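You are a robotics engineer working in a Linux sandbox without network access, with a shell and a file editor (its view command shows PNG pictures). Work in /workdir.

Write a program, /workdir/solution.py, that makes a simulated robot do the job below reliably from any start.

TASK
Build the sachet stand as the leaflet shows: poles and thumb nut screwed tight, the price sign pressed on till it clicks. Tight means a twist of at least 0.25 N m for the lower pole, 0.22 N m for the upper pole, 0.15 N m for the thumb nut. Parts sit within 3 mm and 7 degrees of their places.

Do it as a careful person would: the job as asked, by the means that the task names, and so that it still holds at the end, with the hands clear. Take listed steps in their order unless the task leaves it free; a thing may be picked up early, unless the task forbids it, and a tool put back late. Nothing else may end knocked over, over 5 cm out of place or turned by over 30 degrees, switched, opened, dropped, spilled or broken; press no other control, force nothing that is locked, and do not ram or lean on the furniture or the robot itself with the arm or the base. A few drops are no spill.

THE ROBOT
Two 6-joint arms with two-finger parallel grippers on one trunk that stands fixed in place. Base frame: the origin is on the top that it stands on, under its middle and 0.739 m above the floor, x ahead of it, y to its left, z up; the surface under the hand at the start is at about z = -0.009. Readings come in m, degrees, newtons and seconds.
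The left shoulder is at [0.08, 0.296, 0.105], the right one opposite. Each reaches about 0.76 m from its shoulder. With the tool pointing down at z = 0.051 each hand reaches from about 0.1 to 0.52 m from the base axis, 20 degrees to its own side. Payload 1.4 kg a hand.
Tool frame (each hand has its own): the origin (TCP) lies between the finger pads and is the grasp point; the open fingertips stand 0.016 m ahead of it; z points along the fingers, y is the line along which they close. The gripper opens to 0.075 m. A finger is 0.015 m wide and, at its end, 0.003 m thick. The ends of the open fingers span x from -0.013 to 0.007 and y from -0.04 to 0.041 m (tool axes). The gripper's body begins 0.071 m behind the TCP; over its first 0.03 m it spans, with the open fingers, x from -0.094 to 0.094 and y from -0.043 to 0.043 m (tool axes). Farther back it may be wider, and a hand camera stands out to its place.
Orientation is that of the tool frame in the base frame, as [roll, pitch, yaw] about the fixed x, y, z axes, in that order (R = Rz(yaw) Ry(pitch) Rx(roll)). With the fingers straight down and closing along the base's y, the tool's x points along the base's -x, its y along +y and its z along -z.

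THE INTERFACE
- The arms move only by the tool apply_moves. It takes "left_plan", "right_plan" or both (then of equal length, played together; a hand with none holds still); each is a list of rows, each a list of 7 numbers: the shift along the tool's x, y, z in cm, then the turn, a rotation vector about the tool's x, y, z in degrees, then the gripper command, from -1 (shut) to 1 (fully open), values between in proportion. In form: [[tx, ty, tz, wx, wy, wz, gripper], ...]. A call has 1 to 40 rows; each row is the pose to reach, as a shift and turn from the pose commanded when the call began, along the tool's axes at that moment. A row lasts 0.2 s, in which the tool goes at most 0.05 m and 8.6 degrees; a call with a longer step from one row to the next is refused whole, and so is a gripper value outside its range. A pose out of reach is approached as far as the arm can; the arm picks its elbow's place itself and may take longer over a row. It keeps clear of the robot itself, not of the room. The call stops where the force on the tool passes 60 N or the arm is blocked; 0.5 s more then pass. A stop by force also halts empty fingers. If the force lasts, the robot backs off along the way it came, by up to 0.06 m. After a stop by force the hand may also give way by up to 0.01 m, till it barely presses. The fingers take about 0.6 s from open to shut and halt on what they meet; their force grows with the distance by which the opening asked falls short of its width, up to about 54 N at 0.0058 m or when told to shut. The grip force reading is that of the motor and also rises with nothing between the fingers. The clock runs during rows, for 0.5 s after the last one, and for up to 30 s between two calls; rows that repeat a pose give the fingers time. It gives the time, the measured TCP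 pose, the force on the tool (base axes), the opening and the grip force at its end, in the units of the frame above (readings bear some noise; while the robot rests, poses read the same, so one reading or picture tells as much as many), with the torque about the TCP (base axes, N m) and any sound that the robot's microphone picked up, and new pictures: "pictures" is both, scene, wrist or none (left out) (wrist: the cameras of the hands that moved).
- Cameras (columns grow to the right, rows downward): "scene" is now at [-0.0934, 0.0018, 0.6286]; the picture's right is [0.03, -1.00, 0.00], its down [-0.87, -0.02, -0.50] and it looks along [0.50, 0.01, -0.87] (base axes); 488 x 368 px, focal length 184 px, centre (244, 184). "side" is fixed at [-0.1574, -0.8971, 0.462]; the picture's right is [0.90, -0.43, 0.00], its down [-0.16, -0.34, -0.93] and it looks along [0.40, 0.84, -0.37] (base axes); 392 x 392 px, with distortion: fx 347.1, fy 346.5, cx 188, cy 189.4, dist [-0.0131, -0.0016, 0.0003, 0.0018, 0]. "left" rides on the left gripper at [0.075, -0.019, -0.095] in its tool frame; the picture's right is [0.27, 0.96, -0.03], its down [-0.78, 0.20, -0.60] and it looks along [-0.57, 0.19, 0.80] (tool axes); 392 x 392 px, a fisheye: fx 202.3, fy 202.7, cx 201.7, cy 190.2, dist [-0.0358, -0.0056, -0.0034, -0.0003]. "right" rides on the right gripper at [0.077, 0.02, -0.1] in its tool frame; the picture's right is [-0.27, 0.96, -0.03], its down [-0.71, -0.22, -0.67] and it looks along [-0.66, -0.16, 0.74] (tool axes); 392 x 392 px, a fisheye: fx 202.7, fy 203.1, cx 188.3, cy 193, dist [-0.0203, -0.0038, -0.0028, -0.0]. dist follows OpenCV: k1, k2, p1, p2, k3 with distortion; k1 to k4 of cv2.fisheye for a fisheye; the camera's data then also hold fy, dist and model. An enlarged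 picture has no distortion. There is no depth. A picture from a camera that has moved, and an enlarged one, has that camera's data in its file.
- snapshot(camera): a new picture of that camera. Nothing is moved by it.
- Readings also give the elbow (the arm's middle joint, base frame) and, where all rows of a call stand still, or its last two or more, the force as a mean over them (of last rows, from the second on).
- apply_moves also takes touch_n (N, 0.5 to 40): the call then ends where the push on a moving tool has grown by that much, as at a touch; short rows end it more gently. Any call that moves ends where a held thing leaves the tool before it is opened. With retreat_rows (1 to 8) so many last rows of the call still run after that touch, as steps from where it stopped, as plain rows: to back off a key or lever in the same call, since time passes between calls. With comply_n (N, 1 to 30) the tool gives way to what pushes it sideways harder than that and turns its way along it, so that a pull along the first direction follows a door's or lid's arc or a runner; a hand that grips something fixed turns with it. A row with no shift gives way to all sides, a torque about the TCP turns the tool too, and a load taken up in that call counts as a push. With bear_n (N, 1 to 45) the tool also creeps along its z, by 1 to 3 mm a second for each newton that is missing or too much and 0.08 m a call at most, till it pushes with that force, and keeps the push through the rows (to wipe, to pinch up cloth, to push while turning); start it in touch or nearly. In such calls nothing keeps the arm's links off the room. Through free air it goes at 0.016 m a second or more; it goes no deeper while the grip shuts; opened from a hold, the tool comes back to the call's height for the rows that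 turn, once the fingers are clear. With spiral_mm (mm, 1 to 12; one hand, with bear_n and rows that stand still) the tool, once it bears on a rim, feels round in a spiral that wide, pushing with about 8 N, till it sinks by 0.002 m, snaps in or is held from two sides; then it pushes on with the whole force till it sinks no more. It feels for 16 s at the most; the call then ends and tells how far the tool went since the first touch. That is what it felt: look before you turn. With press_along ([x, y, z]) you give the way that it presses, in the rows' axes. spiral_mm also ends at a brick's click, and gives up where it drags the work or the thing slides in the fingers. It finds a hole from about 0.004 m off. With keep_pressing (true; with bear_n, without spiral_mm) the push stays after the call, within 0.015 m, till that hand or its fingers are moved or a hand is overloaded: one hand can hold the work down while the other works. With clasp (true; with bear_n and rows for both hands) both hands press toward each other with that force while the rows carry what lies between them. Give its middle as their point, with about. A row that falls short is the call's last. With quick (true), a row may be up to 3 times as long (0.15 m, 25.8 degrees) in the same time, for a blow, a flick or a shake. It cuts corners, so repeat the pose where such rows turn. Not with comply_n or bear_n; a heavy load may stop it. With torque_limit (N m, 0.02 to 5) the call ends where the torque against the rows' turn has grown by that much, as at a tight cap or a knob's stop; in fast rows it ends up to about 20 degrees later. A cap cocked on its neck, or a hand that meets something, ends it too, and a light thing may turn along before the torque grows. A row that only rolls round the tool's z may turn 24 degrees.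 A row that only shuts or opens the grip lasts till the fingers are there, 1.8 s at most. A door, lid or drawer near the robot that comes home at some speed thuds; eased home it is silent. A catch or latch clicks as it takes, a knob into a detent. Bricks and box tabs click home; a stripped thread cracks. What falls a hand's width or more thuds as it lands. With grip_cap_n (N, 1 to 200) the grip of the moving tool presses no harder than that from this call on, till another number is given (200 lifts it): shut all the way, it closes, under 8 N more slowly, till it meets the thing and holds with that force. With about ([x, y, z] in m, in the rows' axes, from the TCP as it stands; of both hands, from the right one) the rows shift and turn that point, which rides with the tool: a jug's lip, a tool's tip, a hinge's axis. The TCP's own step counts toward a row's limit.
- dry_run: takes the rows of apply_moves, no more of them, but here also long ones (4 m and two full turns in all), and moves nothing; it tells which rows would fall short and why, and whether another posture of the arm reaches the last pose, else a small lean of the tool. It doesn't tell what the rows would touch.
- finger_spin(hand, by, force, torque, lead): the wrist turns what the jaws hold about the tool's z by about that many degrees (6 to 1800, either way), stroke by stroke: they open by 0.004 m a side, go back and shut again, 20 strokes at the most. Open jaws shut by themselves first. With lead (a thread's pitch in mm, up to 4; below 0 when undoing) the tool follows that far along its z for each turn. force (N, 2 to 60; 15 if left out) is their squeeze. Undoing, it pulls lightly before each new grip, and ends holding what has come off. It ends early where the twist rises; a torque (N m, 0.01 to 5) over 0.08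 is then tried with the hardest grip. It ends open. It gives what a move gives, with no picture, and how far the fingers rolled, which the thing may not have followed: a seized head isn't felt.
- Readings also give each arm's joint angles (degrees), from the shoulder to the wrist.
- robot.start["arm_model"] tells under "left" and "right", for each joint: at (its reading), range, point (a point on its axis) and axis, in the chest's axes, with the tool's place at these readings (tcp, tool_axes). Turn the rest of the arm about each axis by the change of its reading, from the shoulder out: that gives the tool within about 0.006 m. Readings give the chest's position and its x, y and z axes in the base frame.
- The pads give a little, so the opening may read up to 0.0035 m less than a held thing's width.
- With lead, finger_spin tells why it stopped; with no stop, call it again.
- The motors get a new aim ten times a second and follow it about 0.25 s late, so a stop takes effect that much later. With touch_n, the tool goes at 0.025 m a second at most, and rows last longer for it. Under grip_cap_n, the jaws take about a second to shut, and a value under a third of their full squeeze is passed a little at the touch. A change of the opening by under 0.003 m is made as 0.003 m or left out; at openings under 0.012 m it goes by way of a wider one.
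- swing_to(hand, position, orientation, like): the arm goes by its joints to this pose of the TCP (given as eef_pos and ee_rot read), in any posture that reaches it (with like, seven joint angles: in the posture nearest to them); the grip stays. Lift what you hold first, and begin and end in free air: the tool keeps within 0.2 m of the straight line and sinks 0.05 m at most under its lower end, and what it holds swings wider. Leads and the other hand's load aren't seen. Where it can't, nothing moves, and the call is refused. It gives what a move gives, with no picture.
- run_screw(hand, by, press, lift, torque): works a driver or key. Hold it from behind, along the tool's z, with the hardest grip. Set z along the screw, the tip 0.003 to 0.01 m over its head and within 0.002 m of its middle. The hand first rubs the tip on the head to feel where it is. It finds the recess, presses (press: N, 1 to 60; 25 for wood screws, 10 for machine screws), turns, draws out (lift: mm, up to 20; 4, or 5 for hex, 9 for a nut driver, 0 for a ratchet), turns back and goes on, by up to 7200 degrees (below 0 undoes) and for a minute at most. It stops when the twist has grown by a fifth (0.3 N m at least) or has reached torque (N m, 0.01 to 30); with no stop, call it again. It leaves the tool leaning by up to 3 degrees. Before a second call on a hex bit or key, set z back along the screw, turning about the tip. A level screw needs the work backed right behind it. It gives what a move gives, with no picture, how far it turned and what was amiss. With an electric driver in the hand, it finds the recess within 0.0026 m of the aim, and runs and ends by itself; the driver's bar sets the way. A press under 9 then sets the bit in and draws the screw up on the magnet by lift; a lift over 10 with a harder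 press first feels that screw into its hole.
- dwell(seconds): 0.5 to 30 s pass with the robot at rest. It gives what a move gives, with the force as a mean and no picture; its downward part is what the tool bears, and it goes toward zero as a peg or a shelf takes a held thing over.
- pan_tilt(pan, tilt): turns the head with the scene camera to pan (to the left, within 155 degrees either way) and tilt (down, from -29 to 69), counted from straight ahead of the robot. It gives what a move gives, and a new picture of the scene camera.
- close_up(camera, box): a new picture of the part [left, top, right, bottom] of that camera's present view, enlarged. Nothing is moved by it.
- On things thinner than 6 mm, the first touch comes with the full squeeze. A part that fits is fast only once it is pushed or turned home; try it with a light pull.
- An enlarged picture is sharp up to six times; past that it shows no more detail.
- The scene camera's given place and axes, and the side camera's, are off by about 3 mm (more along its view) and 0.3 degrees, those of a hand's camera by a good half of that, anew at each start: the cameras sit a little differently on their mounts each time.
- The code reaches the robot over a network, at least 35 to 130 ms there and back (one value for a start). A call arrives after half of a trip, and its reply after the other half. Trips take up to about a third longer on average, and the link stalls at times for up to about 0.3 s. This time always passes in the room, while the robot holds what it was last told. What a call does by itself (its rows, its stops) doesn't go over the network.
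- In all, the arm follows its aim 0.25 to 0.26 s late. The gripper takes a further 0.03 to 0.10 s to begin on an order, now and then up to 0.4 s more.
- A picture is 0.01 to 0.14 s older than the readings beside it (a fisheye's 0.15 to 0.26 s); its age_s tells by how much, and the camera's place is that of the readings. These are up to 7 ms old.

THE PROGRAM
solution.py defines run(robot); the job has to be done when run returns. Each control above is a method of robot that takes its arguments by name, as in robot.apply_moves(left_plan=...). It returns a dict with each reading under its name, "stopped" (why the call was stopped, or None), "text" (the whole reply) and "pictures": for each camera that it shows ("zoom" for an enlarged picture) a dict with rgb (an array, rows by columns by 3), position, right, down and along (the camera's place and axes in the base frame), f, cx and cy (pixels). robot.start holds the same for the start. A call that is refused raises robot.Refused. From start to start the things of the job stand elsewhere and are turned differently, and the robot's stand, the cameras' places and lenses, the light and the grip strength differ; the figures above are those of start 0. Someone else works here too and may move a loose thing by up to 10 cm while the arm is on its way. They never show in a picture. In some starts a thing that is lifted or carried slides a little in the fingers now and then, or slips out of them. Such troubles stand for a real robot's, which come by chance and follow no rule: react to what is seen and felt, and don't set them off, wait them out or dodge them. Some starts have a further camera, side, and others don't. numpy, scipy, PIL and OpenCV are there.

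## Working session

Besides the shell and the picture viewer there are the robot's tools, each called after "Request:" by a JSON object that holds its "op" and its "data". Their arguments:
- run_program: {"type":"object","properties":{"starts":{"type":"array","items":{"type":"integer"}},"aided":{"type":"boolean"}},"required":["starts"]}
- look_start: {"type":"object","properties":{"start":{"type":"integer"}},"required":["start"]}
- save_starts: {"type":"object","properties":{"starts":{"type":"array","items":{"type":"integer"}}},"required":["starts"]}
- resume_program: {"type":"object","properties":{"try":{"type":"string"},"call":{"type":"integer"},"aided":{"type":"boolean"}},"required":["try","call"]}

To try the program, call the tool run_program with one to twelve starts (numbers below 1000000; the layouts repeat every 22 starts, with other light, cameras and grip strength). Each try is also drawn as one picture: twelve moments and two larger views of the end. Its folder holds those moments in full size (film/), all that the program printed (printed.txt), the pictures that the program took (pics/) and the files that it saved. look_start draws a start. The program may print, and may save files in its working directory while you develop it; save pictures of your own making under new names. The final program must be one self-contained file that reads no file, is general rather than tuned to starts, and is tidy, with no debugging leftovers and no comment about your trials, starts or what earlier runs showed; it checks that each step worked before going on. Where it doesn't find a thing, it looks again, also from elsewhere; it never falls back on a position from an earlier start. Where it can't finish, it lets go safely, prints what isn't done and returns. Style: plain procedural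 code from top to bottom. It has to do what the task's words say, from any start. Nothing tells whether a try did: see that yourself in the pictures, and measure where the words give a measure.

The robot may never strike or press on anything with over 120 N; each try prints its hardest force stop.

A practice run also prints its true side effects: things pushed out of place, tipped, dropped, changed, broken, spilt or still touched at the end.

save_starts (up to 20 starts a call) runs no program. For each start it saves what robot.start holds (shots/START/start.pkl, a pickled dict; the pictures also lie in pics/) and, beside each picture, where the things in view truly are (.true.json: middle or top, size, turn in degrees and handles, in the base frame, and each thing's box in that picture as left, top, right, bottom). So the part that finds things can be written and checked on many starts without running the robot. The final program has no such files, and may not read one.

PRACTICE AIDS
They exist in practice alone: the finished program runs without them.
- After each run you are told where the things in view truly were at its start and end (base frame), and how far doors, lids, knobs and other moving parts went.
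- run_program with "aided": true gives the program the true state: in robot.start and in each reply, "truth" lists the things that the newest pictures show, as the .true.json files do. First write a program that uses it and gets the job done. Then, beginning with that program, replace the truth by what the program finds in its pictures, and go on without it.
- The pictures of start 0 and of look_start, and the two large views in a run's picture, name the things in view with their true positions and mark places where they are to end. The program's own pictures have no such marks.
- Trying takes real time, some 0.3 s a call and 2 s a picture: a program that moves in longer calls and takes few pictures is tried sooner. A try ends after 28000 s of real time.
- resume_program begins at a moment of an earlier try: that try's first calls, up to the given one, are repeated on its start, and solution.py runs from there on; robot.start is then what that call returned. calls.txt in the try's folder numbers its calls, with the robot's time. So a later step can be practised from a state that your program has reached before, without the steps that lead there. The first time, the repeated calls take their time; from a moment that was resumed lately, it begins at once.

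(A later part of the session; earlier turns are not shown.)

```bash
cd /workdir && wc -l src/* && cat build.sh && cat dv ev && cat src/f_motion.py
```

```text
    20 src/a_head.py
   169 src/b_geometry.py
   179 src/c_estimate.py
   289 src/d_vision.py
   286 src/f_motion.py
   421 src/g_find.py
   405 src/g_handling.py
   535 src/h_steps.py
  2304 total
#!/bin/bash
# usage: build.sh [experiment file]
cd /workdir
if [ -z "$1" ]; then cat src/?_*.py | grep -v -E '^\s*(dbg\(|state = lambda)' > solution.py; else cat src/?_*.py dev/wrap.py "$@" > solution.py; fi
python -m py_compile solution.py && wc -l solution.py
#!/bin/bash
# dv run from to [pattern]
f=$(ls -d /workdir/runs/$1*|head -1)/dbg.txt
awk -v a=$2 -v b=$3 '{n=substr($1,2)+0; if ($1 ~ /^\[/) k=n; if (k>=a && k<=b) print}' $f | grep -E "${4:-.}" | sed -E "s/apply_moves \{'(l|r)[a-z]*_plan': /mv \1 /; s/  +/ /g; s/, /,/g; s/\[ /[/g; s/ \]/]/g; s/([^0-9])0\.([0-9])/\1.\2/g" | cut -c1-${5:-260}
#!/bin/bash
# ev RUN : stops, sounds and searches of each try
for d in /workdir/runs/$1*; do echo -n "$(basename $d | cut -c10-): "; grep -E 'stopped|heard|SEARCH|STEP.*False|PLAN push|REFUSED' $d/dbg.txt | sed -E 's/^(\[[0-9]+\]).*(held thing left).*/\1left/; s/^(\[[0-9]+\]).*heard:? *([a-z ,]*).*/\1\2/; s/^(\[[0-9]+\]).*(stopped.{0,50}).*/\1\2/; s/ SEARCH /S:/; s/ STEP (.*) False/X:\1/; s/ PLAN push.*/push/' | cut -c1-70 | tr '\n' ' ' | cut -c1-${2:-500}; echo; done


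# ---------------------------------------------------------------- moving

def beads(link, start, end, radius, count):
    return [(link, *point, radius) for point in np.linspace(start, end, count)]


def finger_beads():
    """Spheres (x, y, z, radius) that cover one finger, row by row from its tip."""
    rows = [(13, -3, 2, 3), (8, -8, 3, 3), (2, -13, 4, 3.2), (-6, -19, 4, 4),
            (-16, -26, 4, 5.5), (-28, -35, 4, 7.5), (-44, -50, 4, 10), (-60, -72, 5, 11)]
    return np.array([(x, radius * 0.7 - 0.6, z, radius) for z, back, count, radius in rows
                     for x in np.linspace(7 - radius, back, count)]) * MM


FINGER_BEADS = finger_beads()
ARM_BEADS = np.array(
    beads(1, (0, 0, 70), (0, 0, 264), 55, 5) + beads(2, (30, 0, 45), (245, 0, 60), 52, 6)
    + beads(3, (0, 0, -40), (0, 0, -74), 44, 2) + beads(3, (35, 0, -70), (60, 0, -70), 40, 2)
    + beads(5, (-44, 0, -170), (-44, 0, -105), 35, 4) + beads(5, (0, 0, -125), (60, 0, -118), 16, 4)
    + beads(5, (88, -18, -110), (88, 18, -110), 23, 2)
    + [bead for x in (-81, -56, -30, -4) for bead in beads(5, (x, -31, -83), (x, 31, -83), 16, 4)])
OPEN_HAND = [(5, body) for body in hand_solids(75, 3)]
MAST = [(np.eye(4), disc(50, 0, 100), 1), (shift(0, 0, 0.1) @ turn("y", -14), disc(30, 0, 600), 1)]

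# The robot keeps these beads of the left arm (mirrored for the right one) out of its trunk and the arm's first two links.
OWN_BEADS = np.array(
    [(2, 120, 0, 60, 30), (2, 173, 0, 57, 28), (2, 234, 0, 20, 37), (2, 283, 0, 30, 44),
     (3, -12, 0, -78, 30), (3, 77, 0, -25, 35), (5, 83, -19, -113, 26), (5, 103, -15, -93, 7)]
    + [(5, x, side * y, z, radius) for side in (-1, 1) for x, y, z, radius in
       [(0, 56, -61, 19), (5, 45, -27, 16), (2, 41, 12, 16), (-36, 37, -29, 25), (-80, 50, -62, 26), (-50, 20, -66, 50)]])
TRUNK = [(shift(0.007, 0, 0), disc(32, 0, 70), 1), (MAST[1][0] @ shift(-0.007, 0, 0), disc(10, 0, 600), 1),
         *[(shift(0.061, y, 0), block((-29, 29), (-102, 102), (0, 51)), 1) for y in (-0.3, 0.3)]]
FIRST_LINKS = [[(np.eye(4), block((-34, 34), (-24, 24), (65, 147)), 1), (shift(0.018, 0, 0), disc(39, 90, 120), 1)],
               [(np.eye(4), block((-32, 32), (-12, 12), (-20, 300)), 1)]]


def parking(arm):
    """Joint angles that fold the arm out of the other's way."""
    return np.array([-12.0, -25, 85, 80, 0, 0])


def lookout(arm, choice):
    """Joint angles that leave the head a good view of the table; the two choices hide different spots."""
    return np.array([[-15.0 if arm.side > 0 else 0.0, 0, 60, 80, 0, 0], [12.0 * arm.side, -30, 85, 80, 0, 0]][choice])


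def things(spared):
    """What stands on and round the table, as (pose, body, growth)."""
    return [(where(W.table) @ T, body, 1) for T, body in W.scenery + W.clutter] + [
        (where(part), body, size()) for part in W.parts for body in part.kind.bodies
        if part.found and not any(part is other for other in spared)]


def obstacles(arm, spared, parked=False):
    """Everything that this arm must not touch; the other arm is taken where it is, or else as parked."""
    bodies = things([*spared] + [part for part in W.parts if part.parent is arm])
    other = other_arm(arm)
    links = link_poses(other.base.pose, parking(other) if parked else true_joints(other, other.q))
    return bodies + [(links[k], body, 1) for k, body in ARM_SOLIDS + OPEN_HAND]


def distance_to(bodies, points):
    """How far each point is from the nearest of the bodies; 0.2 m at the most."""
    flat = points.reshape(-1, 3).T.astype(np.float32, order="C")
    nearest, low, high = np.full(flat.shape[1], 0.2, np.float32), flat.min(1), flat.max(1)
    for T, body, growth in bodies:
        middle = T[:3, 3] + T[:3, :3] @ body.middle * growth
        if norm(middle - middle.clip(low, high)) < norm(body.half) + 0.12:
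            x, y, z = np.abs(np.float32(T[:3, :3].T) @ (flat - np.float32(middle)[:, None]))
            if body.turned:
                x, y = np.sqrt(x * x + y * y), 0
            x, y, z = (value - float(half * growth) for value, half in zip((x, y, z), body.half))
            outside = np.sqrt(np.maximum(x, 0) ** 2 + np.maximum(y, 0) ** 2 + np.maximum(z, 0) ** 2)
            nearest = np.minimum(nearest, outside + np.minimum(np.maximum(np.maximum(x, y), z), 0))
    return nearest.reshape(points.shape[:-1])


def own_room(arm, links, load):
    """For each set of link poses, how far the arm and the beads of its load are from where the robot would meet itself."""
    groups = [(k, OWN_BEADS[OWN_BEADS[:, 0] == k, 1:] * [1, arm.side, 1, 1] * MM) for k in (2, 3, 5)]
    groups += [(5, group + [0, 0, 0, 0.012]) for group in load]
    points = np.concatenate([carry(links[k], group[:, :3]) for k, group in groups], axis=1)
    room, wrist = distance_to(TRUNK, points), len(groups[0][1])
    for link, bodies in zip(links, FIRST_LINKS):
        room[:, wrist:] = np.minimum(room[:, wrist:], distance_to(bodies, carry(inverse(link), points[:, wrist:])))
    ahead_of_shoulder = (inverse(links[0]) @ links[4])[:, 0, 3] - 0.04
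    return np.minimum((room - np.concatenate([group[:, 3] for _, group in groups])).min(1), ahead_of_shoulder)


def clearance(arm, q, bodies, opening=None, loaded=True):
    """For each set of true joint angles, the least distance to the bodies, to the table and to the robot itself."""
    q = np.atleast_2d(q)
    links = link_poses(arm.base.pose, q)
    finger = FINGER_BEADS + [0, (arm.opening if opening is None else opening) / 2, 0, 0]
    load = [carry(scaled(part.pose), part.kind.corners[::max(3, len(part.kind.corners) // 24) | 1]) @ np.eye(3, 4)
            for part in W.parts if part.parent is arm and loaded]
    groups = [(k, ARM_BEADS[ARM_BEADS[:, 0] == k, 1:] * MM) for k in (1, 2, 3, 5)]
    groups.append((5, np.vstack([finger, finger * [1, -1, 1, 1], *load])))
    points = np.concatenate([carry(links[k], group[:, :3]) for k, group in groups], axis=1)
    radii = np.concatenate([group[:, 3] for _, group in groups])
    own = np.minimum(own_room(arm, links, load) + 5 * MM, own_room(arm, link_poses(arm.nominal, q - W.x[arm.offset]), []))
    return [(distance_to(bodies, points) - radii).min(1), (points[..., 2] - W.table.pose[2, 3] - radii).min(1), own]


def order(control, **arguments):
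    """Run one of the robot's controls and take in its readings."""
    W.reply = getattr(W.robot, control)(**arguments)
    for sound in re.findall(r"\b(click|snap|pop)\b", W.reply["text"].partition("heard")[2].partition("\n")[0]):
        W.clicked = sound != "pop"
    for arm in W.arms:
        note_joints(arm, joints_for(arm.nominal, read_pose(W.reply, arm.name)))
        arm.opening = W.reply[arm.name + "_grip_width"]
    return W.reply


def relax(arm):
    """Command the pose that the tool has got to, so that it presses on nothing and the command is known."""
    pose = read_pose(W.reply, arm.name)
    with contextlib.suppress(W.robot.Refused):
        order("swing_to", hand=arm.name, position=W.reply[arm.name + "_eef_pos"], orientation=W.reply[arm.name + "_ee_rot"])
    arm.aim = pose


def send(arm, aims, **options):
    """Command the tool through these poses, one a row where a row can go so far. False if the robot stopped on the way."""
    aims = list(aims)
    while aims:
        rows, row = [], np.zeros(6)
        while aims and len(rows) < 40 and norm(row[3:]) < 140 * DEG:
            step = gap(np.eye(4), inverse(arm.aim) @ aims[0]) - row
            excess = max(1, norm(step[:3]) / 0.045, norm(step[3:]) / (8 * DEG))
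            row, aims = row + step / excess, aims if excess > 1 else aims[1:]
            rows.append([*(row[:3] * 100).tolist(), *(row[3:] / DEG).tolist(), arm.grip])
        reply = order("apply_moves", **{arm.name + "_plan": rows}, **options)
        arm.aim, arm.gripped = arm.aim @ nudged(np.eye(4), row), arm.grip
        if reply["stopped"] or "out of reach" in reply["text"]:
            short = norm((read_pose(reply, arm.name) - arm.aim)[:3, 3]) > 0.02
            relax(arm)
            if reply["stopped"] or short:
                return False
    return True


def between(arm, start, end, stride, angle):
    """Joint angles from start (left out) to end, such that the tool goes so far (m, degrees) at most from one to the next."""
    tools = link_poses(arm.nominal, np.linspace(start, end, 13))[5]
    steps = np.array([gap(A, B) for A, B in zip(tools, tools[1:])])
    count = 12 * max(norm(steps[:, :3], axis=1).max() / stride, norm(steps[:, 3:], axis=1).max() / (angle * DEG))
    return np.linspace(start, end, int(max(count, np.abs(end - start).max() / (1.5 * angle))) + 2)[1:]


def friction(arm, q):
    """By how many degrees each joint trails its aim at q, going backward and going forward."""
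    reach = 0.79 * np.sin(q[1] * DEG) + 0.5 * np.sin((q[1] + q[2] - 14) * DEG)
    hand = 0.13 * np.sin((180 - q[1] - q[2] - q[3]) * DEG)
    band = [0.3, 0.3 + 0.9 * abs(reach + hand), 0.95, 0.5 + 5.5 * abs(hand), 0.62 + 0.7 * abs(np.sin(q[4] * DEG)), 0.52]
    return np.outer([-1, 1], band) - [0, 0.05, 0.15, 0, 0, 0] + arm.drag


def follow(arm, path, rest=1, free=True, **options):
    """Lead the motors along a path of joint angles, aiming as far ahead of it as their friction holds them back."""
    start = last = arm.q
    lead, sense, aims = joints_for(arm.nominal, arm.aim) - start, np.zeros(6), []
    for q in path:
        going, (back, forth) = np.abs(q - last) > 0.08, friction(arm, q)
        sense, last = np.where(going, np.sign(q - last), sense), np.where(going, q, last)
        lead = np.where(going, np.where(sense > 0, forth, back), lead)
        aims.append(np.clip(q + lead, *JOINT_RANGE))
    if not send(arm, link_poses(arm.nominal, np.array(aims + aims[-1:] * rest))[5], **options):
        return False
    short = np.clip(path[-1] - arm.q, -0.4, 0.4)
    if free and rest and not options and norm(W.reply[arm.name + "_contact_force"]) < 6:
        arm.drag = np.clip(arm.drag + np.array([sense < 0, sense > 0]) * short * 0.5, -0.7, 0.7)
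    return True


def raised(arm, q, rise, back=0):
    """Joint angles that lift the tool from q and draw it back along its fingers."""
    return joints_for(arm.nominal, shift(0, 0, rise) @ link_poses(arm.nominal, q)[5] @ shift(0, 0, -back))


def detours(arm, ways):
    """Ideas for leading one of these ways on by a stop: first straight up or back from their start, then at random."""
    start = ways[0][0]
    for way in (0.04, 0), (0, 0.06), (0.1, 0), (0.05, 0.09), (0.2, 0):
        yield ways[0], raised(arm, start, *way)
    while True:
        way = ways[W.random.integers(len(ways))]
        yield way, way[-1] - [0, 22, 0, 0, 0, 0]
        yield way, way[-1] * [1, 0, 0, 0, 0, 1] + W.random.uniform([0, -35, 55, 30, 0, 0], [0, 10, 110, 85, 0, 0])
        yield way, way[-1] + W.random.normal(0, [8, 8, 10, 15, 15, 25]) * W.random.uniform(0.3, 2)


def route(arm, goal):
    """Stops for the true joint angles on a way to the goal that keeps clear of everything, or None."""
    ends, bodies = np.array([true_joints(arm, arm.q), goal]), obstacles(arm, ())
    tight, places = np.array(clearance(arm, ends, bodies)) - 1.5 * MM, link_poses(arm.nominal, ends)[5][:, :3, 3]

    def clear(start, end):
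        path = between(arm, start, end, 0.02, 8)
        away = norm(link_poses(arm.nominal, path)[5][:, None, :3, 3] - places, axis=2)
        wanted = (np.minimum(tight[:, None], 12 * MM) + 0.15 * np.maximum(away - 0.04, 0)).min(2)
        wanted[2] = min(tight[2].min(), 15 * MM)
        return (clearance(arm, path, bodies) >= np.minimum(wanted, 22 * MM)).all()

    trees = [[[q]] for q in ends]
    ideas, stops = [detours(arm, tree) for tree in trees], list(ends) if clear(*ends) else None
    for side in [0, 1] * 300:
        if stops:
            break
        way, q = next(ideas[side])
        q = np.clip(q, *(JOINT_RANGE + [[3], [-3]] + W.x[arm.offset]))
        if not np.isnan(q).any() and clear(way[-1], q):
            trees[side].append(way + [q])
            nearest = sorted(trees[1 - side], key=lambda other: norm((other[-1] - q)[:5]))[:4]
            stops = next(((way + [q] + other[::-1])[::1 - 2 * side] for other in nearest if clear(q, other[-1])), None)
    for k in range(len(stops or ()) - 2, 0, -1):
        if clear(stops[k - 1], stops[k + 1]):
            del stops[k]
    return stops and stops[1:]


def travel(arm, goal, rest=3):
    """Bring the arm through free air to these true joint angles."""
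    stops = route(arm, goal)
    if stops is None:
        return False
    stops = [read_joints(arm, stop) for stop in stops]
    whole = follow(arm, np.vstack([between(arm, a, b, 0.032, 5) for a, b in zip([arm.q] + stops, stops)]), rest)
    dbg('MISS', np.abs(arm.q - stops[-1]).max().round(1), rest)
    if whole and np.abs(arm.q - stops[-1]).max() > 1.5:
        relax(arm)
    return whole


def park(arm):
    return np.abs(true_joints(arm, arm.q) - parking(arm)).max() < 3 or travel(arm, parking(arm), 0)


def allowed(arm, tool):
    """Whether the robot lets the tool go to a true pose near its own body; a pose that it refuses is barred from then on."""
    q = joints_for(arm.base.pose, tool)
    if min(clearance(arm, q, obstacles(arm, W.parts))[::2]) > 0.04:
        return True
    folded = read_joints(arm, q) + [-arm.side, -1, 2, 2, 0, 0]
    steps = [gap(np.eye(4), inverse(arm.aim) @ T) for T in link_poses(arm.nominal, np.linspace(arm.q, folded, 7))[5]]
    rows = [[*(step[:3] * 100).tolist(), *(step[3:] / DEG).tolist(), arm.grip] for step in steps[1:]]
    try:
        answer = W.robot.dry_run(**{arm.name + "_plan": rows})["text"]
    except W.robot.Refused:
        return True
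    if "last pose" in answer and "body" in answer:
        arm.barred.append(q)
        return False
    return True


def viewpoints(arm, places, worth, height):
    """Free postures with the tool above a height, best first, and which of the places the hand's camera faces from each."""
    q = W.random.uniform([-110, -20, 60, 20, -45, -110], [60, 40, 125, 85, 45, 110], (5000, 6)) * [arm.side, 1, 1, 1, 1, 1]
    tools = link_poses(arm.base.pose, q)[5]
    eyes = tools @ arm.camera.pose
    seen = carry(inverse(eyes), places)
    distance = norm(seen, axis=2)
    good = (seen[..., 2] > 0.7 * distance) & (seen[..., 1] < -0.05 * distance) & (distance < 0.42)
    keep = np.argsort(-worth(good, eyes) * (tools[:, 2, 3] > height), kind="stable")[:300]
    keep = keep[np.min(clearance(arm, q[keep], obstacles(arm, ())), axis=0) > 0.055]
    return q[keep], good[keep]


def calibrate(arm, views):
    """Look at the coloured parts from very different postures, which shows the errors of the arm and of its camera."""
    parts = [part for part in W.parts if part.found and part.kind.colour in PAINTS]
    places, done = np.array([where(part)[:3, 3] for part in parts]).reshape(-1, 3), [true_joints(arm, arm.q)]
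    q, good = viewpoints(arm, places, lambda good, _: np.minimum(good.sum(1), 4), 0.1)
    worth = np.minimum(good.sum(1), 4)
    for _ in range(min(3 * views, len(q))):
        best = np.argmax(worth * np.min([norm((q - other) * [1, 2, 1, 1, 1.5, 0.6], axis=1) for other in done], axis=0))
        worth[best] = 0
        if len(done) <= views and travel(arm, q[best]):
            done.append(q[best])
            distance = norm(places - where(arm.camera)[:3, 3], axis=1)
            for k in sorted(np.flatnonzero(good[best]), key=lambda k: (parts[k].name == "hook", distance[k]))[:4]:
                look(arm.camera, parts[k], draws=8 * (len(done) < 4))
```

```bash
cd /workdir && cat src/g_handling.py
```

```text
# ---------------------------------------------------------------- handling

HELD = spread((2, 0.3, 2), (1, 5, 1))
TILTS = (-40, -30, -15, 0, 20, 40)


def trace(arm, tools, rest=1, **options):
    """Lead the tool through these true poses, one a row, after the fingers have got to their opening."""
    path = joints_for(arm.base.pose, np.array(tools))
    if np.isnan(path).any():
        return False
    sense, arm.sense = arm.sense, np.clip(arm.sense + (path[-1] - true_joints(arm, arm.q)) / 0.3, -1, 1)
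    path, arm.sense = [read_joints(arm, q) for q in path], sense
    return follow(arm, [arm.q] * (arm.grip != arm.gripped) + path, rest, **options)


def glide(arm, goal, stride=0.008, rest=1, **options):
    """Move the tool in a straight line to a true pose."""
    start = where(arm)
    step = gap(start, goal)
    count = int(max(norm(step[:3]) / stride, norm(step[3:]) / (4 * DEG))) + 1
    return trace(arm, [nudged(start, step * k / count) for k in range(1, count + 1)], rest, **options)


def settle(arm, goal, tolerance):
    """Correct what friction has left of the way to the goal. False if the tool stays far off."""
    for _ in range(2):
        if norm(gap(where(arm), goal)[:3]) > tolerance:
            glide(arm, goal)
    return norm(gap(where(arm), goal)[:3]) < 3 * tolerance


def set_opening(arm, width):
    arm.grip = float(np.clip(2 * width / 0.075 - 1, -1, 1))


def work_fingers(arm, width, **options):
    set_opening(arm, width)
    send(arm, [arm.aim] * 2, **options)


def pinch(x, z, azimuth, tilt, depth):
    """Tool pose in a part's frame: the fingers close across the point (x, 0, z), which lies depth beyond the TCP (mm)."""
    return shift(x * MM, 0, z * MM) @ turn("z", azimuth) @ turn("y", 180 - tilt) @ shift(0, 0, -depth * MM)


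def low_pinch(x, azimuth, tilt, depth, gap_mm):
    """A pinch whose fingertips stay so far above the part's underside."""
    return pinch(x, gap_mm + (16 - depth) * np.cos(tilt * DEG) + 7 * abs(np.sin(tilt * DEG)), azimuth, tilt, depth)


def rate(arm, tools, spared, opening, *others):
    """Scores for tool poses, each with its others, by their distance to joint stops and obstacles; below 0 won't do."""
    q = joints_for(arm.base.pose, np.array([tools, *others]))
    margin = joint_margin(q - W.x[arm.offset]).min(0)
    for barred in arm.barred:
        margin[np.abs(q - barred).max(2).min(0) < 9] = 0
    score, able = np.full(len(tools), -1.0), np.flatnonzero(margin > 2.5)
    if len(able):
        room, floor, own = (value.reshape(len(q), -1).min(0) for value in
                            clearance(arm, q[:, able].reshape(-1, 6), obstacles(arm, spared, True), opening, loaded=False))
        ease = np.minimum(margin[able], 12) / 12 + 1 - np.abs(q[0, able, 4:]).sum(1) / 250
        space = np.minimum(np.minimum(room, own * 0.6), 0.015) / 0.005
        score[able] = np.where(floor > 0, space + np.where(space > 0.1, ease, 0.9), -1)
    return score


def all_round(grasps):
    return (turn("z", np.arange(0, 360, 15))[:, None] @ np.array(grasps)).reshape(-1, 4, 4)


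def hook_grasps(lean):
    """Pinches of the nub and of the bar of a hook that stands, or has tipped over by this angle."""
    tilts = -lean * np.array([0.54, 0.6]) if lean else (-45, -25, 0, 25, 45)
    nubs = [pinch(66.75 * size(), (17.8 + 3.75 * abs(np.tan(tilt * DEG))) * size() + 0.9, 90 * side, tilt * side, 16)
            for side in (-1, 1) for tilt in tilts]
    if lean:
        flank = up(8.9 * MM * size()) @ turn("x", -lean)
        return np.array(nubs + [flank @ low_pinch(x, azimuth, tilt, 14.5, -2.5)
                                for x in (30, 48) for azimuth in (0, 180) for tilt in (-40, -20, 0, 20, 40, 55)])
    bars = np.array([low_pinch(x, azimuth, tilt, 8, 3) for x in (16, 25, 37, 50) for azimuth in (0, 180) for tilt in TILTS])
    head = [(np.eye(4), KINDS["hook"].solids[0], size())]
    return np.r_[nubs, bars[(distance_to(head, carry(bars, FINGER_BEADS[:, :3])) - FINGER_BEADS[:, 3]).min(1) > 3 * MM]]


def grasps_of(part):
    """Every way to take the part off the table as it lies."""
    lean = quarters(tilt_of(part, where(part)))
    if part.name == "hook":
        return hook_grasps(lean)
    if part.name.endswith("pole"):
        above = [pinch(0, 58, 0, tilt, 8) for tilt in ((0, 15, 30) if part.name == "lower pole" else (35,))]
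        aslant = [pinch(2 * np.sign(tilt), 56, 0, tilt, 11) for tilt in (-60, -55, -50, 55, 60, 65)]
        across = [pinch(0, z, 0, side + tilt, 11.5) for z in (25, 45) for side in (-90, 90) for tilt in (-30, -10, 10, 30)]
        return all_round(above + aslant + across)
    height = part.kind.height / MM
    if lean == 90:
        return all_round([pinch(0, height / 2, 0, side + tilt, 11) for side in (-90, 90) for tilt in TILTS])
    return inverse(tipped(part, lean)) @ all_round([low_pinch(0, 0, tilt, 11, max(1.5, height - 15)) for tilt in TILTS])


def width_of(part):
    """The width that the fingers take, by the part's latest grasp."""
    if part.name == "hook":
        return np.abs(part.grasp[:3, 1]) @ [6.5, 7.5, 17.8] * MM * size()
    return 2 * part.kind.solids[0].half[0] * size()


def span(part):
    """How wide the fingers open for the part."""
    return min(0.075, width_of(part) + 0.018)


def standoff(part, poses, tools, distance):
    """Tool poses so far short of a grasp: back along the fingers for a standing pole or a fallen hook, else straight up."""
    level = poses[..., 2:3, 2:3] > 0.5
    backward = level if part.name.endswith("pole") else ~level & (part.name == "hook")
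    return np.where(backward, tools @ up(-1.4 * distance), up(distance) @ tools)


def rate_grasps(arm, part, poses, grasps):
    """Scores, poses by grasps, for taking the part where it would lie. A hook's small nub is the second choice."""
    poses = np.reshape(poses, (-1, 1, 4, 4))
    tools = poses @ grasps
    slope, steepest = np.abs(tools[..., 2, 1]), 0.5 if part.awry else 0.3 if part.name.endswith("pole") else 0.1
    score, level = np.full(slope.shape, -1.0), (slope < steepest) & (tools[..., 2, 2] < -0.35)
    before, after = standoff(part, poses, tools, 0.05), up(0.035) @ tools
    score[level] = rate(arm, tools[level], [part], span(part), before[level], after[level])
    by_nub = (part.name == "hook") * (poses[..., 2, 2] > 0.995) * np.abs(grasps[:, 0, 1])
    return score * (1 - slope) * (1 - 0.6 * by_nub)


def free_places(part, count):
    """Poses on bare table, between the arms, where there is room for the part."""
    spots = W.random.uniform([0.15, max(-0.32, W.border + 0.05), 0], [0.42, 0.32, 0], (20 * count, 3))
    room = distance_to(things([part]) + MAST, carry(where(W.table), spots + [0, 0, 0.005])) - part.kind.radius
    spots = spots[np.argsort(-np.minimum(room, 0.02), kind="stable")[:count]]
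    return np.array([where(W.table) @ shift(*spot) @ turn("z", W.random.uniform(0, 360)) for spot in spots])


def best_transfer(part, pose, places, worth):
    """The best way to move the part from a pose to each of the places, as (score, arm, grasp, place), best first."""
    options, grasps = [], grasps_of(part)
    for arm in W.arms:
        here = rate_grasps(arm, part, pose, grasps)[0]
        some = [k for k in np.argsort(-here - W.random.uniform(0, 1, len(here)))[:16] if here[k] > 0]
        if some:
            there = np.minimum(rate_grasps(arm, part, places, grasps[some]), worth[:, None])
            score = np.minimum(there, here[some] + there / 10 - 0.1)
            options += [(row.max(), arm, grasps[some[row.argmax()]], place) for row, place in zip(score, places) if row.max() > 0]
    return sorted(options, key=lambda option: -option[0])


def plan_transfer(part, arm, finals):
    """The first move of those that bring the part upright to where the arm can take it by one of the final grasps."""
    lean, goals = quarters(tilt_of(part, where(part))), free_places(part, 200)
    short = 0 if part.name.endswith("pole") else 12 if part.name == "hook" or lean == 180 else 25
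    worth = np.maximum(rate_grasps(arm, part, goals @ tipped(part, 0), finals[::1 + len(finals) // 9]).max(1), 2.1 * bool(lean))
    goals, worth = goals[worth > 2] @ tipped(part, lean - np.sign(lean) * (90 - short)), worth[worth > 2]
    options = best_transfer(part, where(part), goals, worth)[:1]
    if options and options[0][0] > 3.3:
        return options[0]
    halts = free_places(part, 60) @ tipped(part, lean)
    for score, mover, grasp, place in best_transfer(part, where(part), halts, np.full(len(halts), 9))[:30]:
        if options and max(option[0] for option in options) >= min(score - 1, 3.2):
            break
        options += [(min(score, onward[0]) - 1, mover, grasp, place) for onward in best_transfer(part, place, goals, worth)[:1]]
    return max(options, key=lambda option: option[0], default=None)


def go_to(arm, tool):
    """Travel to a true pose; one that can't be got to is barred from then on."""
    q = joints_for(arm.base.pose, tool)
    if joint_margin(q) < -8:
        return False
    if not travel(arm, q):
        arm.barred.append(q)
        return False
    return True


def by_stud(arm, part):
    """Whether a pole has slid through the fingers so far that they have shut on its stud."""
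    return part.name.endswith("pole") and 3 * MM < arm.opening < 14 * MM


def holds(arm, part):
    return part.parent is arm and (0.8 * width_of(part) - 3.5 * MM < arm.opening < width_of(part) + 2 * MM or by_stud(arm, part))


def slid(part):
    """Whether the held part has moved so far in the fingers that it has to be taken anew."""
    off = gap(np.eye(4), part.pose @ part.grasp)
    return norm(off[:3]) > 5 * MM or part.pose[:3, 2] @ part.grasp[2, :3] < np.cos(9 * DEG)


def check_grip(arm, part):
    """See how the part sits in the fingers, where it may have slid. False if it has left them."""
    if not holds(arm, part):
        work_fingers(arm, span(part))
        return lose(part)
    if by_stud(arm, part) and not slid(part):
        hold = 90 * MM if arm.opening > 9 * MM else part.kind.height - 5 * MM
        part.pose = part.pose @ up(inverse(part.pose)[2, 3] - hold * size())
        loosen(part, 3 * HELD)
    loosen(part, HELD / 5)
    if not look(arm.camera, part, draws=4):
        look(arm.camera, part, 3 * HELD, 30)
    return True


def let_go(arm, part):
    """Take the load off the arm, then open the fingers: first a little, so that they steady the part, then wide."""
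    send(arm, [read_pose(W.reply, arm.name)] * 2)
    work_fingers(arm, max(width_of(part) + 4 * MM, 0.0125))
    work_fingers(arm, span(part))


def pick(arm, part, grasp):
    """Take the part off the table by this grasp and lift it."""
    part.grasp, part.rest = grasp, resting(part, where(part))
    set_opening(arm, span(part))
    if not go_to(arm, standoff(part, where(part), where(part) @ grasp, 0.05)):
        return False
    seen = look(arm.camera, part, draws=6)
    if seen is not False:
        glide(arm, standoff(part, where(part), where(part) @ grasp, 0.02), rest=2)
        seen = look(arm.camera, part, draws=2)
    if not seen:
        arm.barred.append(true_joints(arm, arm.q))
        return seen is False and refute(part)
    if part.name == "lower pole" and not confirm_stud(arm.camera, part):
        return False
    glide(arm, where(part) @ grasp, 0.005)
    if not settle(arm, where(part) @ grasp, 1.2 * MM):
        arm.barred.append(true_joints(arm, arm.q))
        glide(arm, standoff(part, where(part), where(arm), 0.05), rest=2)
        return False
    work_fingers(arm, 0)
    attach(part, arm, spread((0.7, 0.8, 0.5), 0.8))
    off = gap(np.eye(4), part.pose @ grasp)
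    part.pose, part.play = nudged(np.eye(4), off * [1, 0, 1, 0, 1, 0]) @ inverse(grasp), HELD
    if abs(arm.opening + 1.5 * MM - width_of(part)) > 3.5 * MM:
        arm.barred.append(true_joints(arm, arm.q))
        work_fingers(arm, span(part))
    glide(arm, up(0.035) @ where(arm), rest=2)
    return check_grip(arm, part)


def set_down(arm, part, place):
    """Put the held part on the table at this pose and take the hand away."""
    if not go_to(arm, up(0.03) @ place @ inverse(part.pose)) or not check_grip(arm, part):
        return False
    look(W.scene, part)
    glide(arm, up(0.005) @ place @ inverse(part.pose))
    glide(arm, up(-0.002) @ place @ inverse(part.pose), 0.002, free=False)
    lean = tilt_of(part, place)
    place = shift(*(where(part) - place)[:2, 3], 0) @ place @ inverse(tipped(part, lean)) @ tipped(part, quarters(lean))
    let_go(arm, part)
    reset(part, W.table, inverse(where(W.table)) @ place, spread((2, 2, 0.2), (0.1, 0.1, 3)))
    part.play, part.awry = LYING, False
    glide(arm, standoff(part, place, where(arm), 0.05), rest=2)
    return not 5 < abs(lean) < 45 and look(arm.camera, part, draws=6) or lose(part)


def put_away(arm):
    """Set down whatever the arm holds, the way it lay, on any bare spot that the arm can get to."""
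    for part in W.parts:
        for _ in range(6):
            if part.parent is arm and check_grip(arm, part):
                places = free_places(part, 150) @ part.rest
                place = places[rate_grasps(arm, part, places, part.grasp[None]).argmax()]
                if allowed(arm, place @ part.grasp):
                    set_down(arm, part, place)
    return not any(part.parent is arm for part in W.parts)


def loose_parts():
    return [part for part in W.parts if part.found and part.parent is W.table and part.name != "foot"]


def recheck(poses):
    """Look whether the loose parts near these poses, and the tall one, are still where they were; search for one that isn't."""
    for part in loose_parts():
        before = where(part)
        near = part.name == "upper pole" or min(norm((before - pose)[:2, 3]) for pose in poses) < 0.13
        if near and in_sight(W.scene, part) > 0.7 and look(W.scene, part, draws=2) is False and not part.faint:
            lose(part)
            part.faint = search(part) and norm((where(part) - before)[:3, 3]) < 0.01
            return False
    return True


def carry_out(part, arm, grasp, place):
    """Pick the part up by a grasp, and set it down at the place if there is one. False if the robot won't go there."""
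    dbg('PLAN', part.name, arm.name, grasp[2, 2].round(2), place is not None and np.r_[place[:3, 3], place[2, 2]])
    poses = [where(part)] + [place] * (place is not None)
    able = park(other_arm(arm)) and all(allowed(arm, standoff(part, T, T @ grasp, z)) for T in poses for z in (0, 0.05))
    if able and recheck(poses) and pick(arm, part, grasp) and place is not None:
        set_down(arm, part, place)
    return able


def make_room(part):
    """Move the nearest loose part that may be in the way to another spot."""
    def away(poses):
        return norm(poses[..., :2, 3] - place_of(part, where(part))[:2], axis=-1)

    for other in sorted(loose_parts(), key=lambda other: away(where(other))):
        if other is not part and away(where(other)) < 0.19:
            places = free_places(other, 100) @ tipped(other, quarters(tilt_of(other, where(other))))
            for plan in best_transfer(other, where(other), places, 9 * (away(places) > 0.22))[:1]:
                carry_out(other, *plan[1:])
                return


def fingertips_at(part, opening):
    """Tool poses of any lean whose fingertips, so far open, lie low across the part's long axis or round a hook's nub."""
    azimuth, tilt, roll, along = W.random.uniform([0, 115, 0, -0.7], [360, 180, 360, 0.7], (6000, 4)).T
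    tools, pose, hook = turn("z", azimuth) @ turn("y", tilt) @ turn("z", roll), scaled(where(part)), part.name == "hook"
    body, axis = part.kind.solids[hook], np.eye(3)[0 if hook else 2]
    aims, heights = carry(pose, body.middle + np.outer(along, body.half * axis)), carry(pose, body.corners)[:, 2]
    aims[:, 2] = heights.min() + 3 * MM
    askew = np.abs(tools[:, :3, 1] @ pose[:3, :3] @ axis) * bool(opening) > 0.5
    if hook and tilt_of(part, pose) ** 2 < 100:
        aims[askew], askew = carry(pose, np.array([[66.75, 0, 19]]) * MM), False
    tips = carry(tools, np.array([(x * MM, side * (opening / 2 + 3 * MM), 0.016) for x in (-6, 7) for side in (-1, 1)]))
    tools[:, :3, 3] = aims - np.c_[0.012 * tools[:, :2, 2], tips[..., 2].min(1)]
    return tools[(np.abs(tools[:, 2, 1]) * opening < np.ptp(heights) / 5) > askew]


def open_ways(part):
    """Directions and lengths by which a low part can slide unhindered, each with the score for grasping it there."""
    corners = carry(scaled(where(part)), part.kind.corners)
    if np.ptp(corners[:, 2]) > 0.065:
        return
    points = np.r_[corners, (corners + corners.mean(0)) / 2]
    for way, length in itertools.product(ring(1, 0, 12)[1:], (0.06, 0.12)):
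        room = distance_to(things([part]) + MAST, points + np.linspace(0, way * length, 13)[:, None]).min(1)
        if room.min() > min(room[0] - 1 * MM, 4 * MM):
            place = shift(*way * (length - 0.01)) @ where(part)
            worth = max(rate_grasps(arm, part, place, grasps_of(part)).max() for arm in W.arms)
            if worth > 1:
                yield way, length, worth


def plan_shifts(part):
    """Ways to tow or push a low part to where it can be grasped, as (score, arm, opening, tool, shift), best first."""
    plans = []
    for way, length, worth in open_ways(part):
        for arm, opening in itertools.product(W.arms, (span(part), 0)):
            tools, move = fingertips_at(part, opening), shift(*way * length)
            back = W.random.uniform(0.008, part.kind.radius + 0.02, len(tools)) * (opening == 0)
            starts = tools - back[:, None, None] * (shift(*way) - np.eye(4))
            scores = np.minimum(rate(arm, starts, [], opening, starts @ up(-0.04)), rate(arm, tools, [part], opening, move @ starts))
            score = min(scores.max(), worth) * (1.3 - 5 * length)
            if score > 1:
                plans.append((2 * score if opening else score, arm, opening, starts[(scores - 20 * back).argmax()], move))
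    return sorted(plans, key=lambda plan: -plan[0])


def dislodge(part):
    """Slide a part that can't be grasped where it lies onto open table: pinched askew, or else pushed by the shut fingers."""
    for _, arm, opening, tool, way in plan_shifts(part)[:6]:
        dbg('PLAN push', part.name, arm.name, way[:2, 3], opening, tool[:3, 2], where(part)[:3, 3])
        hold = inverse(where(part)) @ tool
        set_opening(arm, opening)
        if park(other_arm(arm)) and allowed(arm, tool) and go_to(arm, tool @ up(-0.04)):
            if look(arm.camera, part, draws=6) is not False:
                glide(arm, where(part) @ hold, 0.005)
                work_fingers(arm, 0, grip_cap_n=6)
                glide(arm, way @ where(part) @ hold, 0.004, free=False)
                work_fingers(arm, opening, grip_cap_n=200)
                glide(arm, where(arm) @ up(-0.04))
            return lose(part)
    return False


def fetch(arm, part, finals):
    """Get the part into the arm's hand by one of the final grasps, after moving it about on the table if need be."""
    if part.parent is arm and check_grip(arm, part) and not slid(part):
        return True
    balked = 0
    for _ in range(40):
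        if not all(map(put_away, W.arms)) or not (part.found or search(part)):
            return False
        if not part.sure and not examine(part):
            continue
        scores = rate_grasps(arm, part, where(part), finals)[0] - 9 * (where(part)[2, 2] < 0.5)
        plan = None if scores.max() > 2.2 else plan_transfer(part, arm, finals)
        if scores.max() > max(0, plan[0] if plan else 0):
            plan = scores.max(), arm, finals[scores.argmax()], None
        if plan and plan[0] > (balked < 3) and carry_out(part, *plan[1:]):
            if plan[3] is None and part.parent is arm and not slid(part):
                return True
        else:
            dbg('PLAN', part.name, 'none', plan and plan[0], balked)
            balked += 1
            if balked > 20:
                return refute(part)
            if balked % 3 == 0:
                (dislodge if balked % 9 else make_room)(part)
    return False
```

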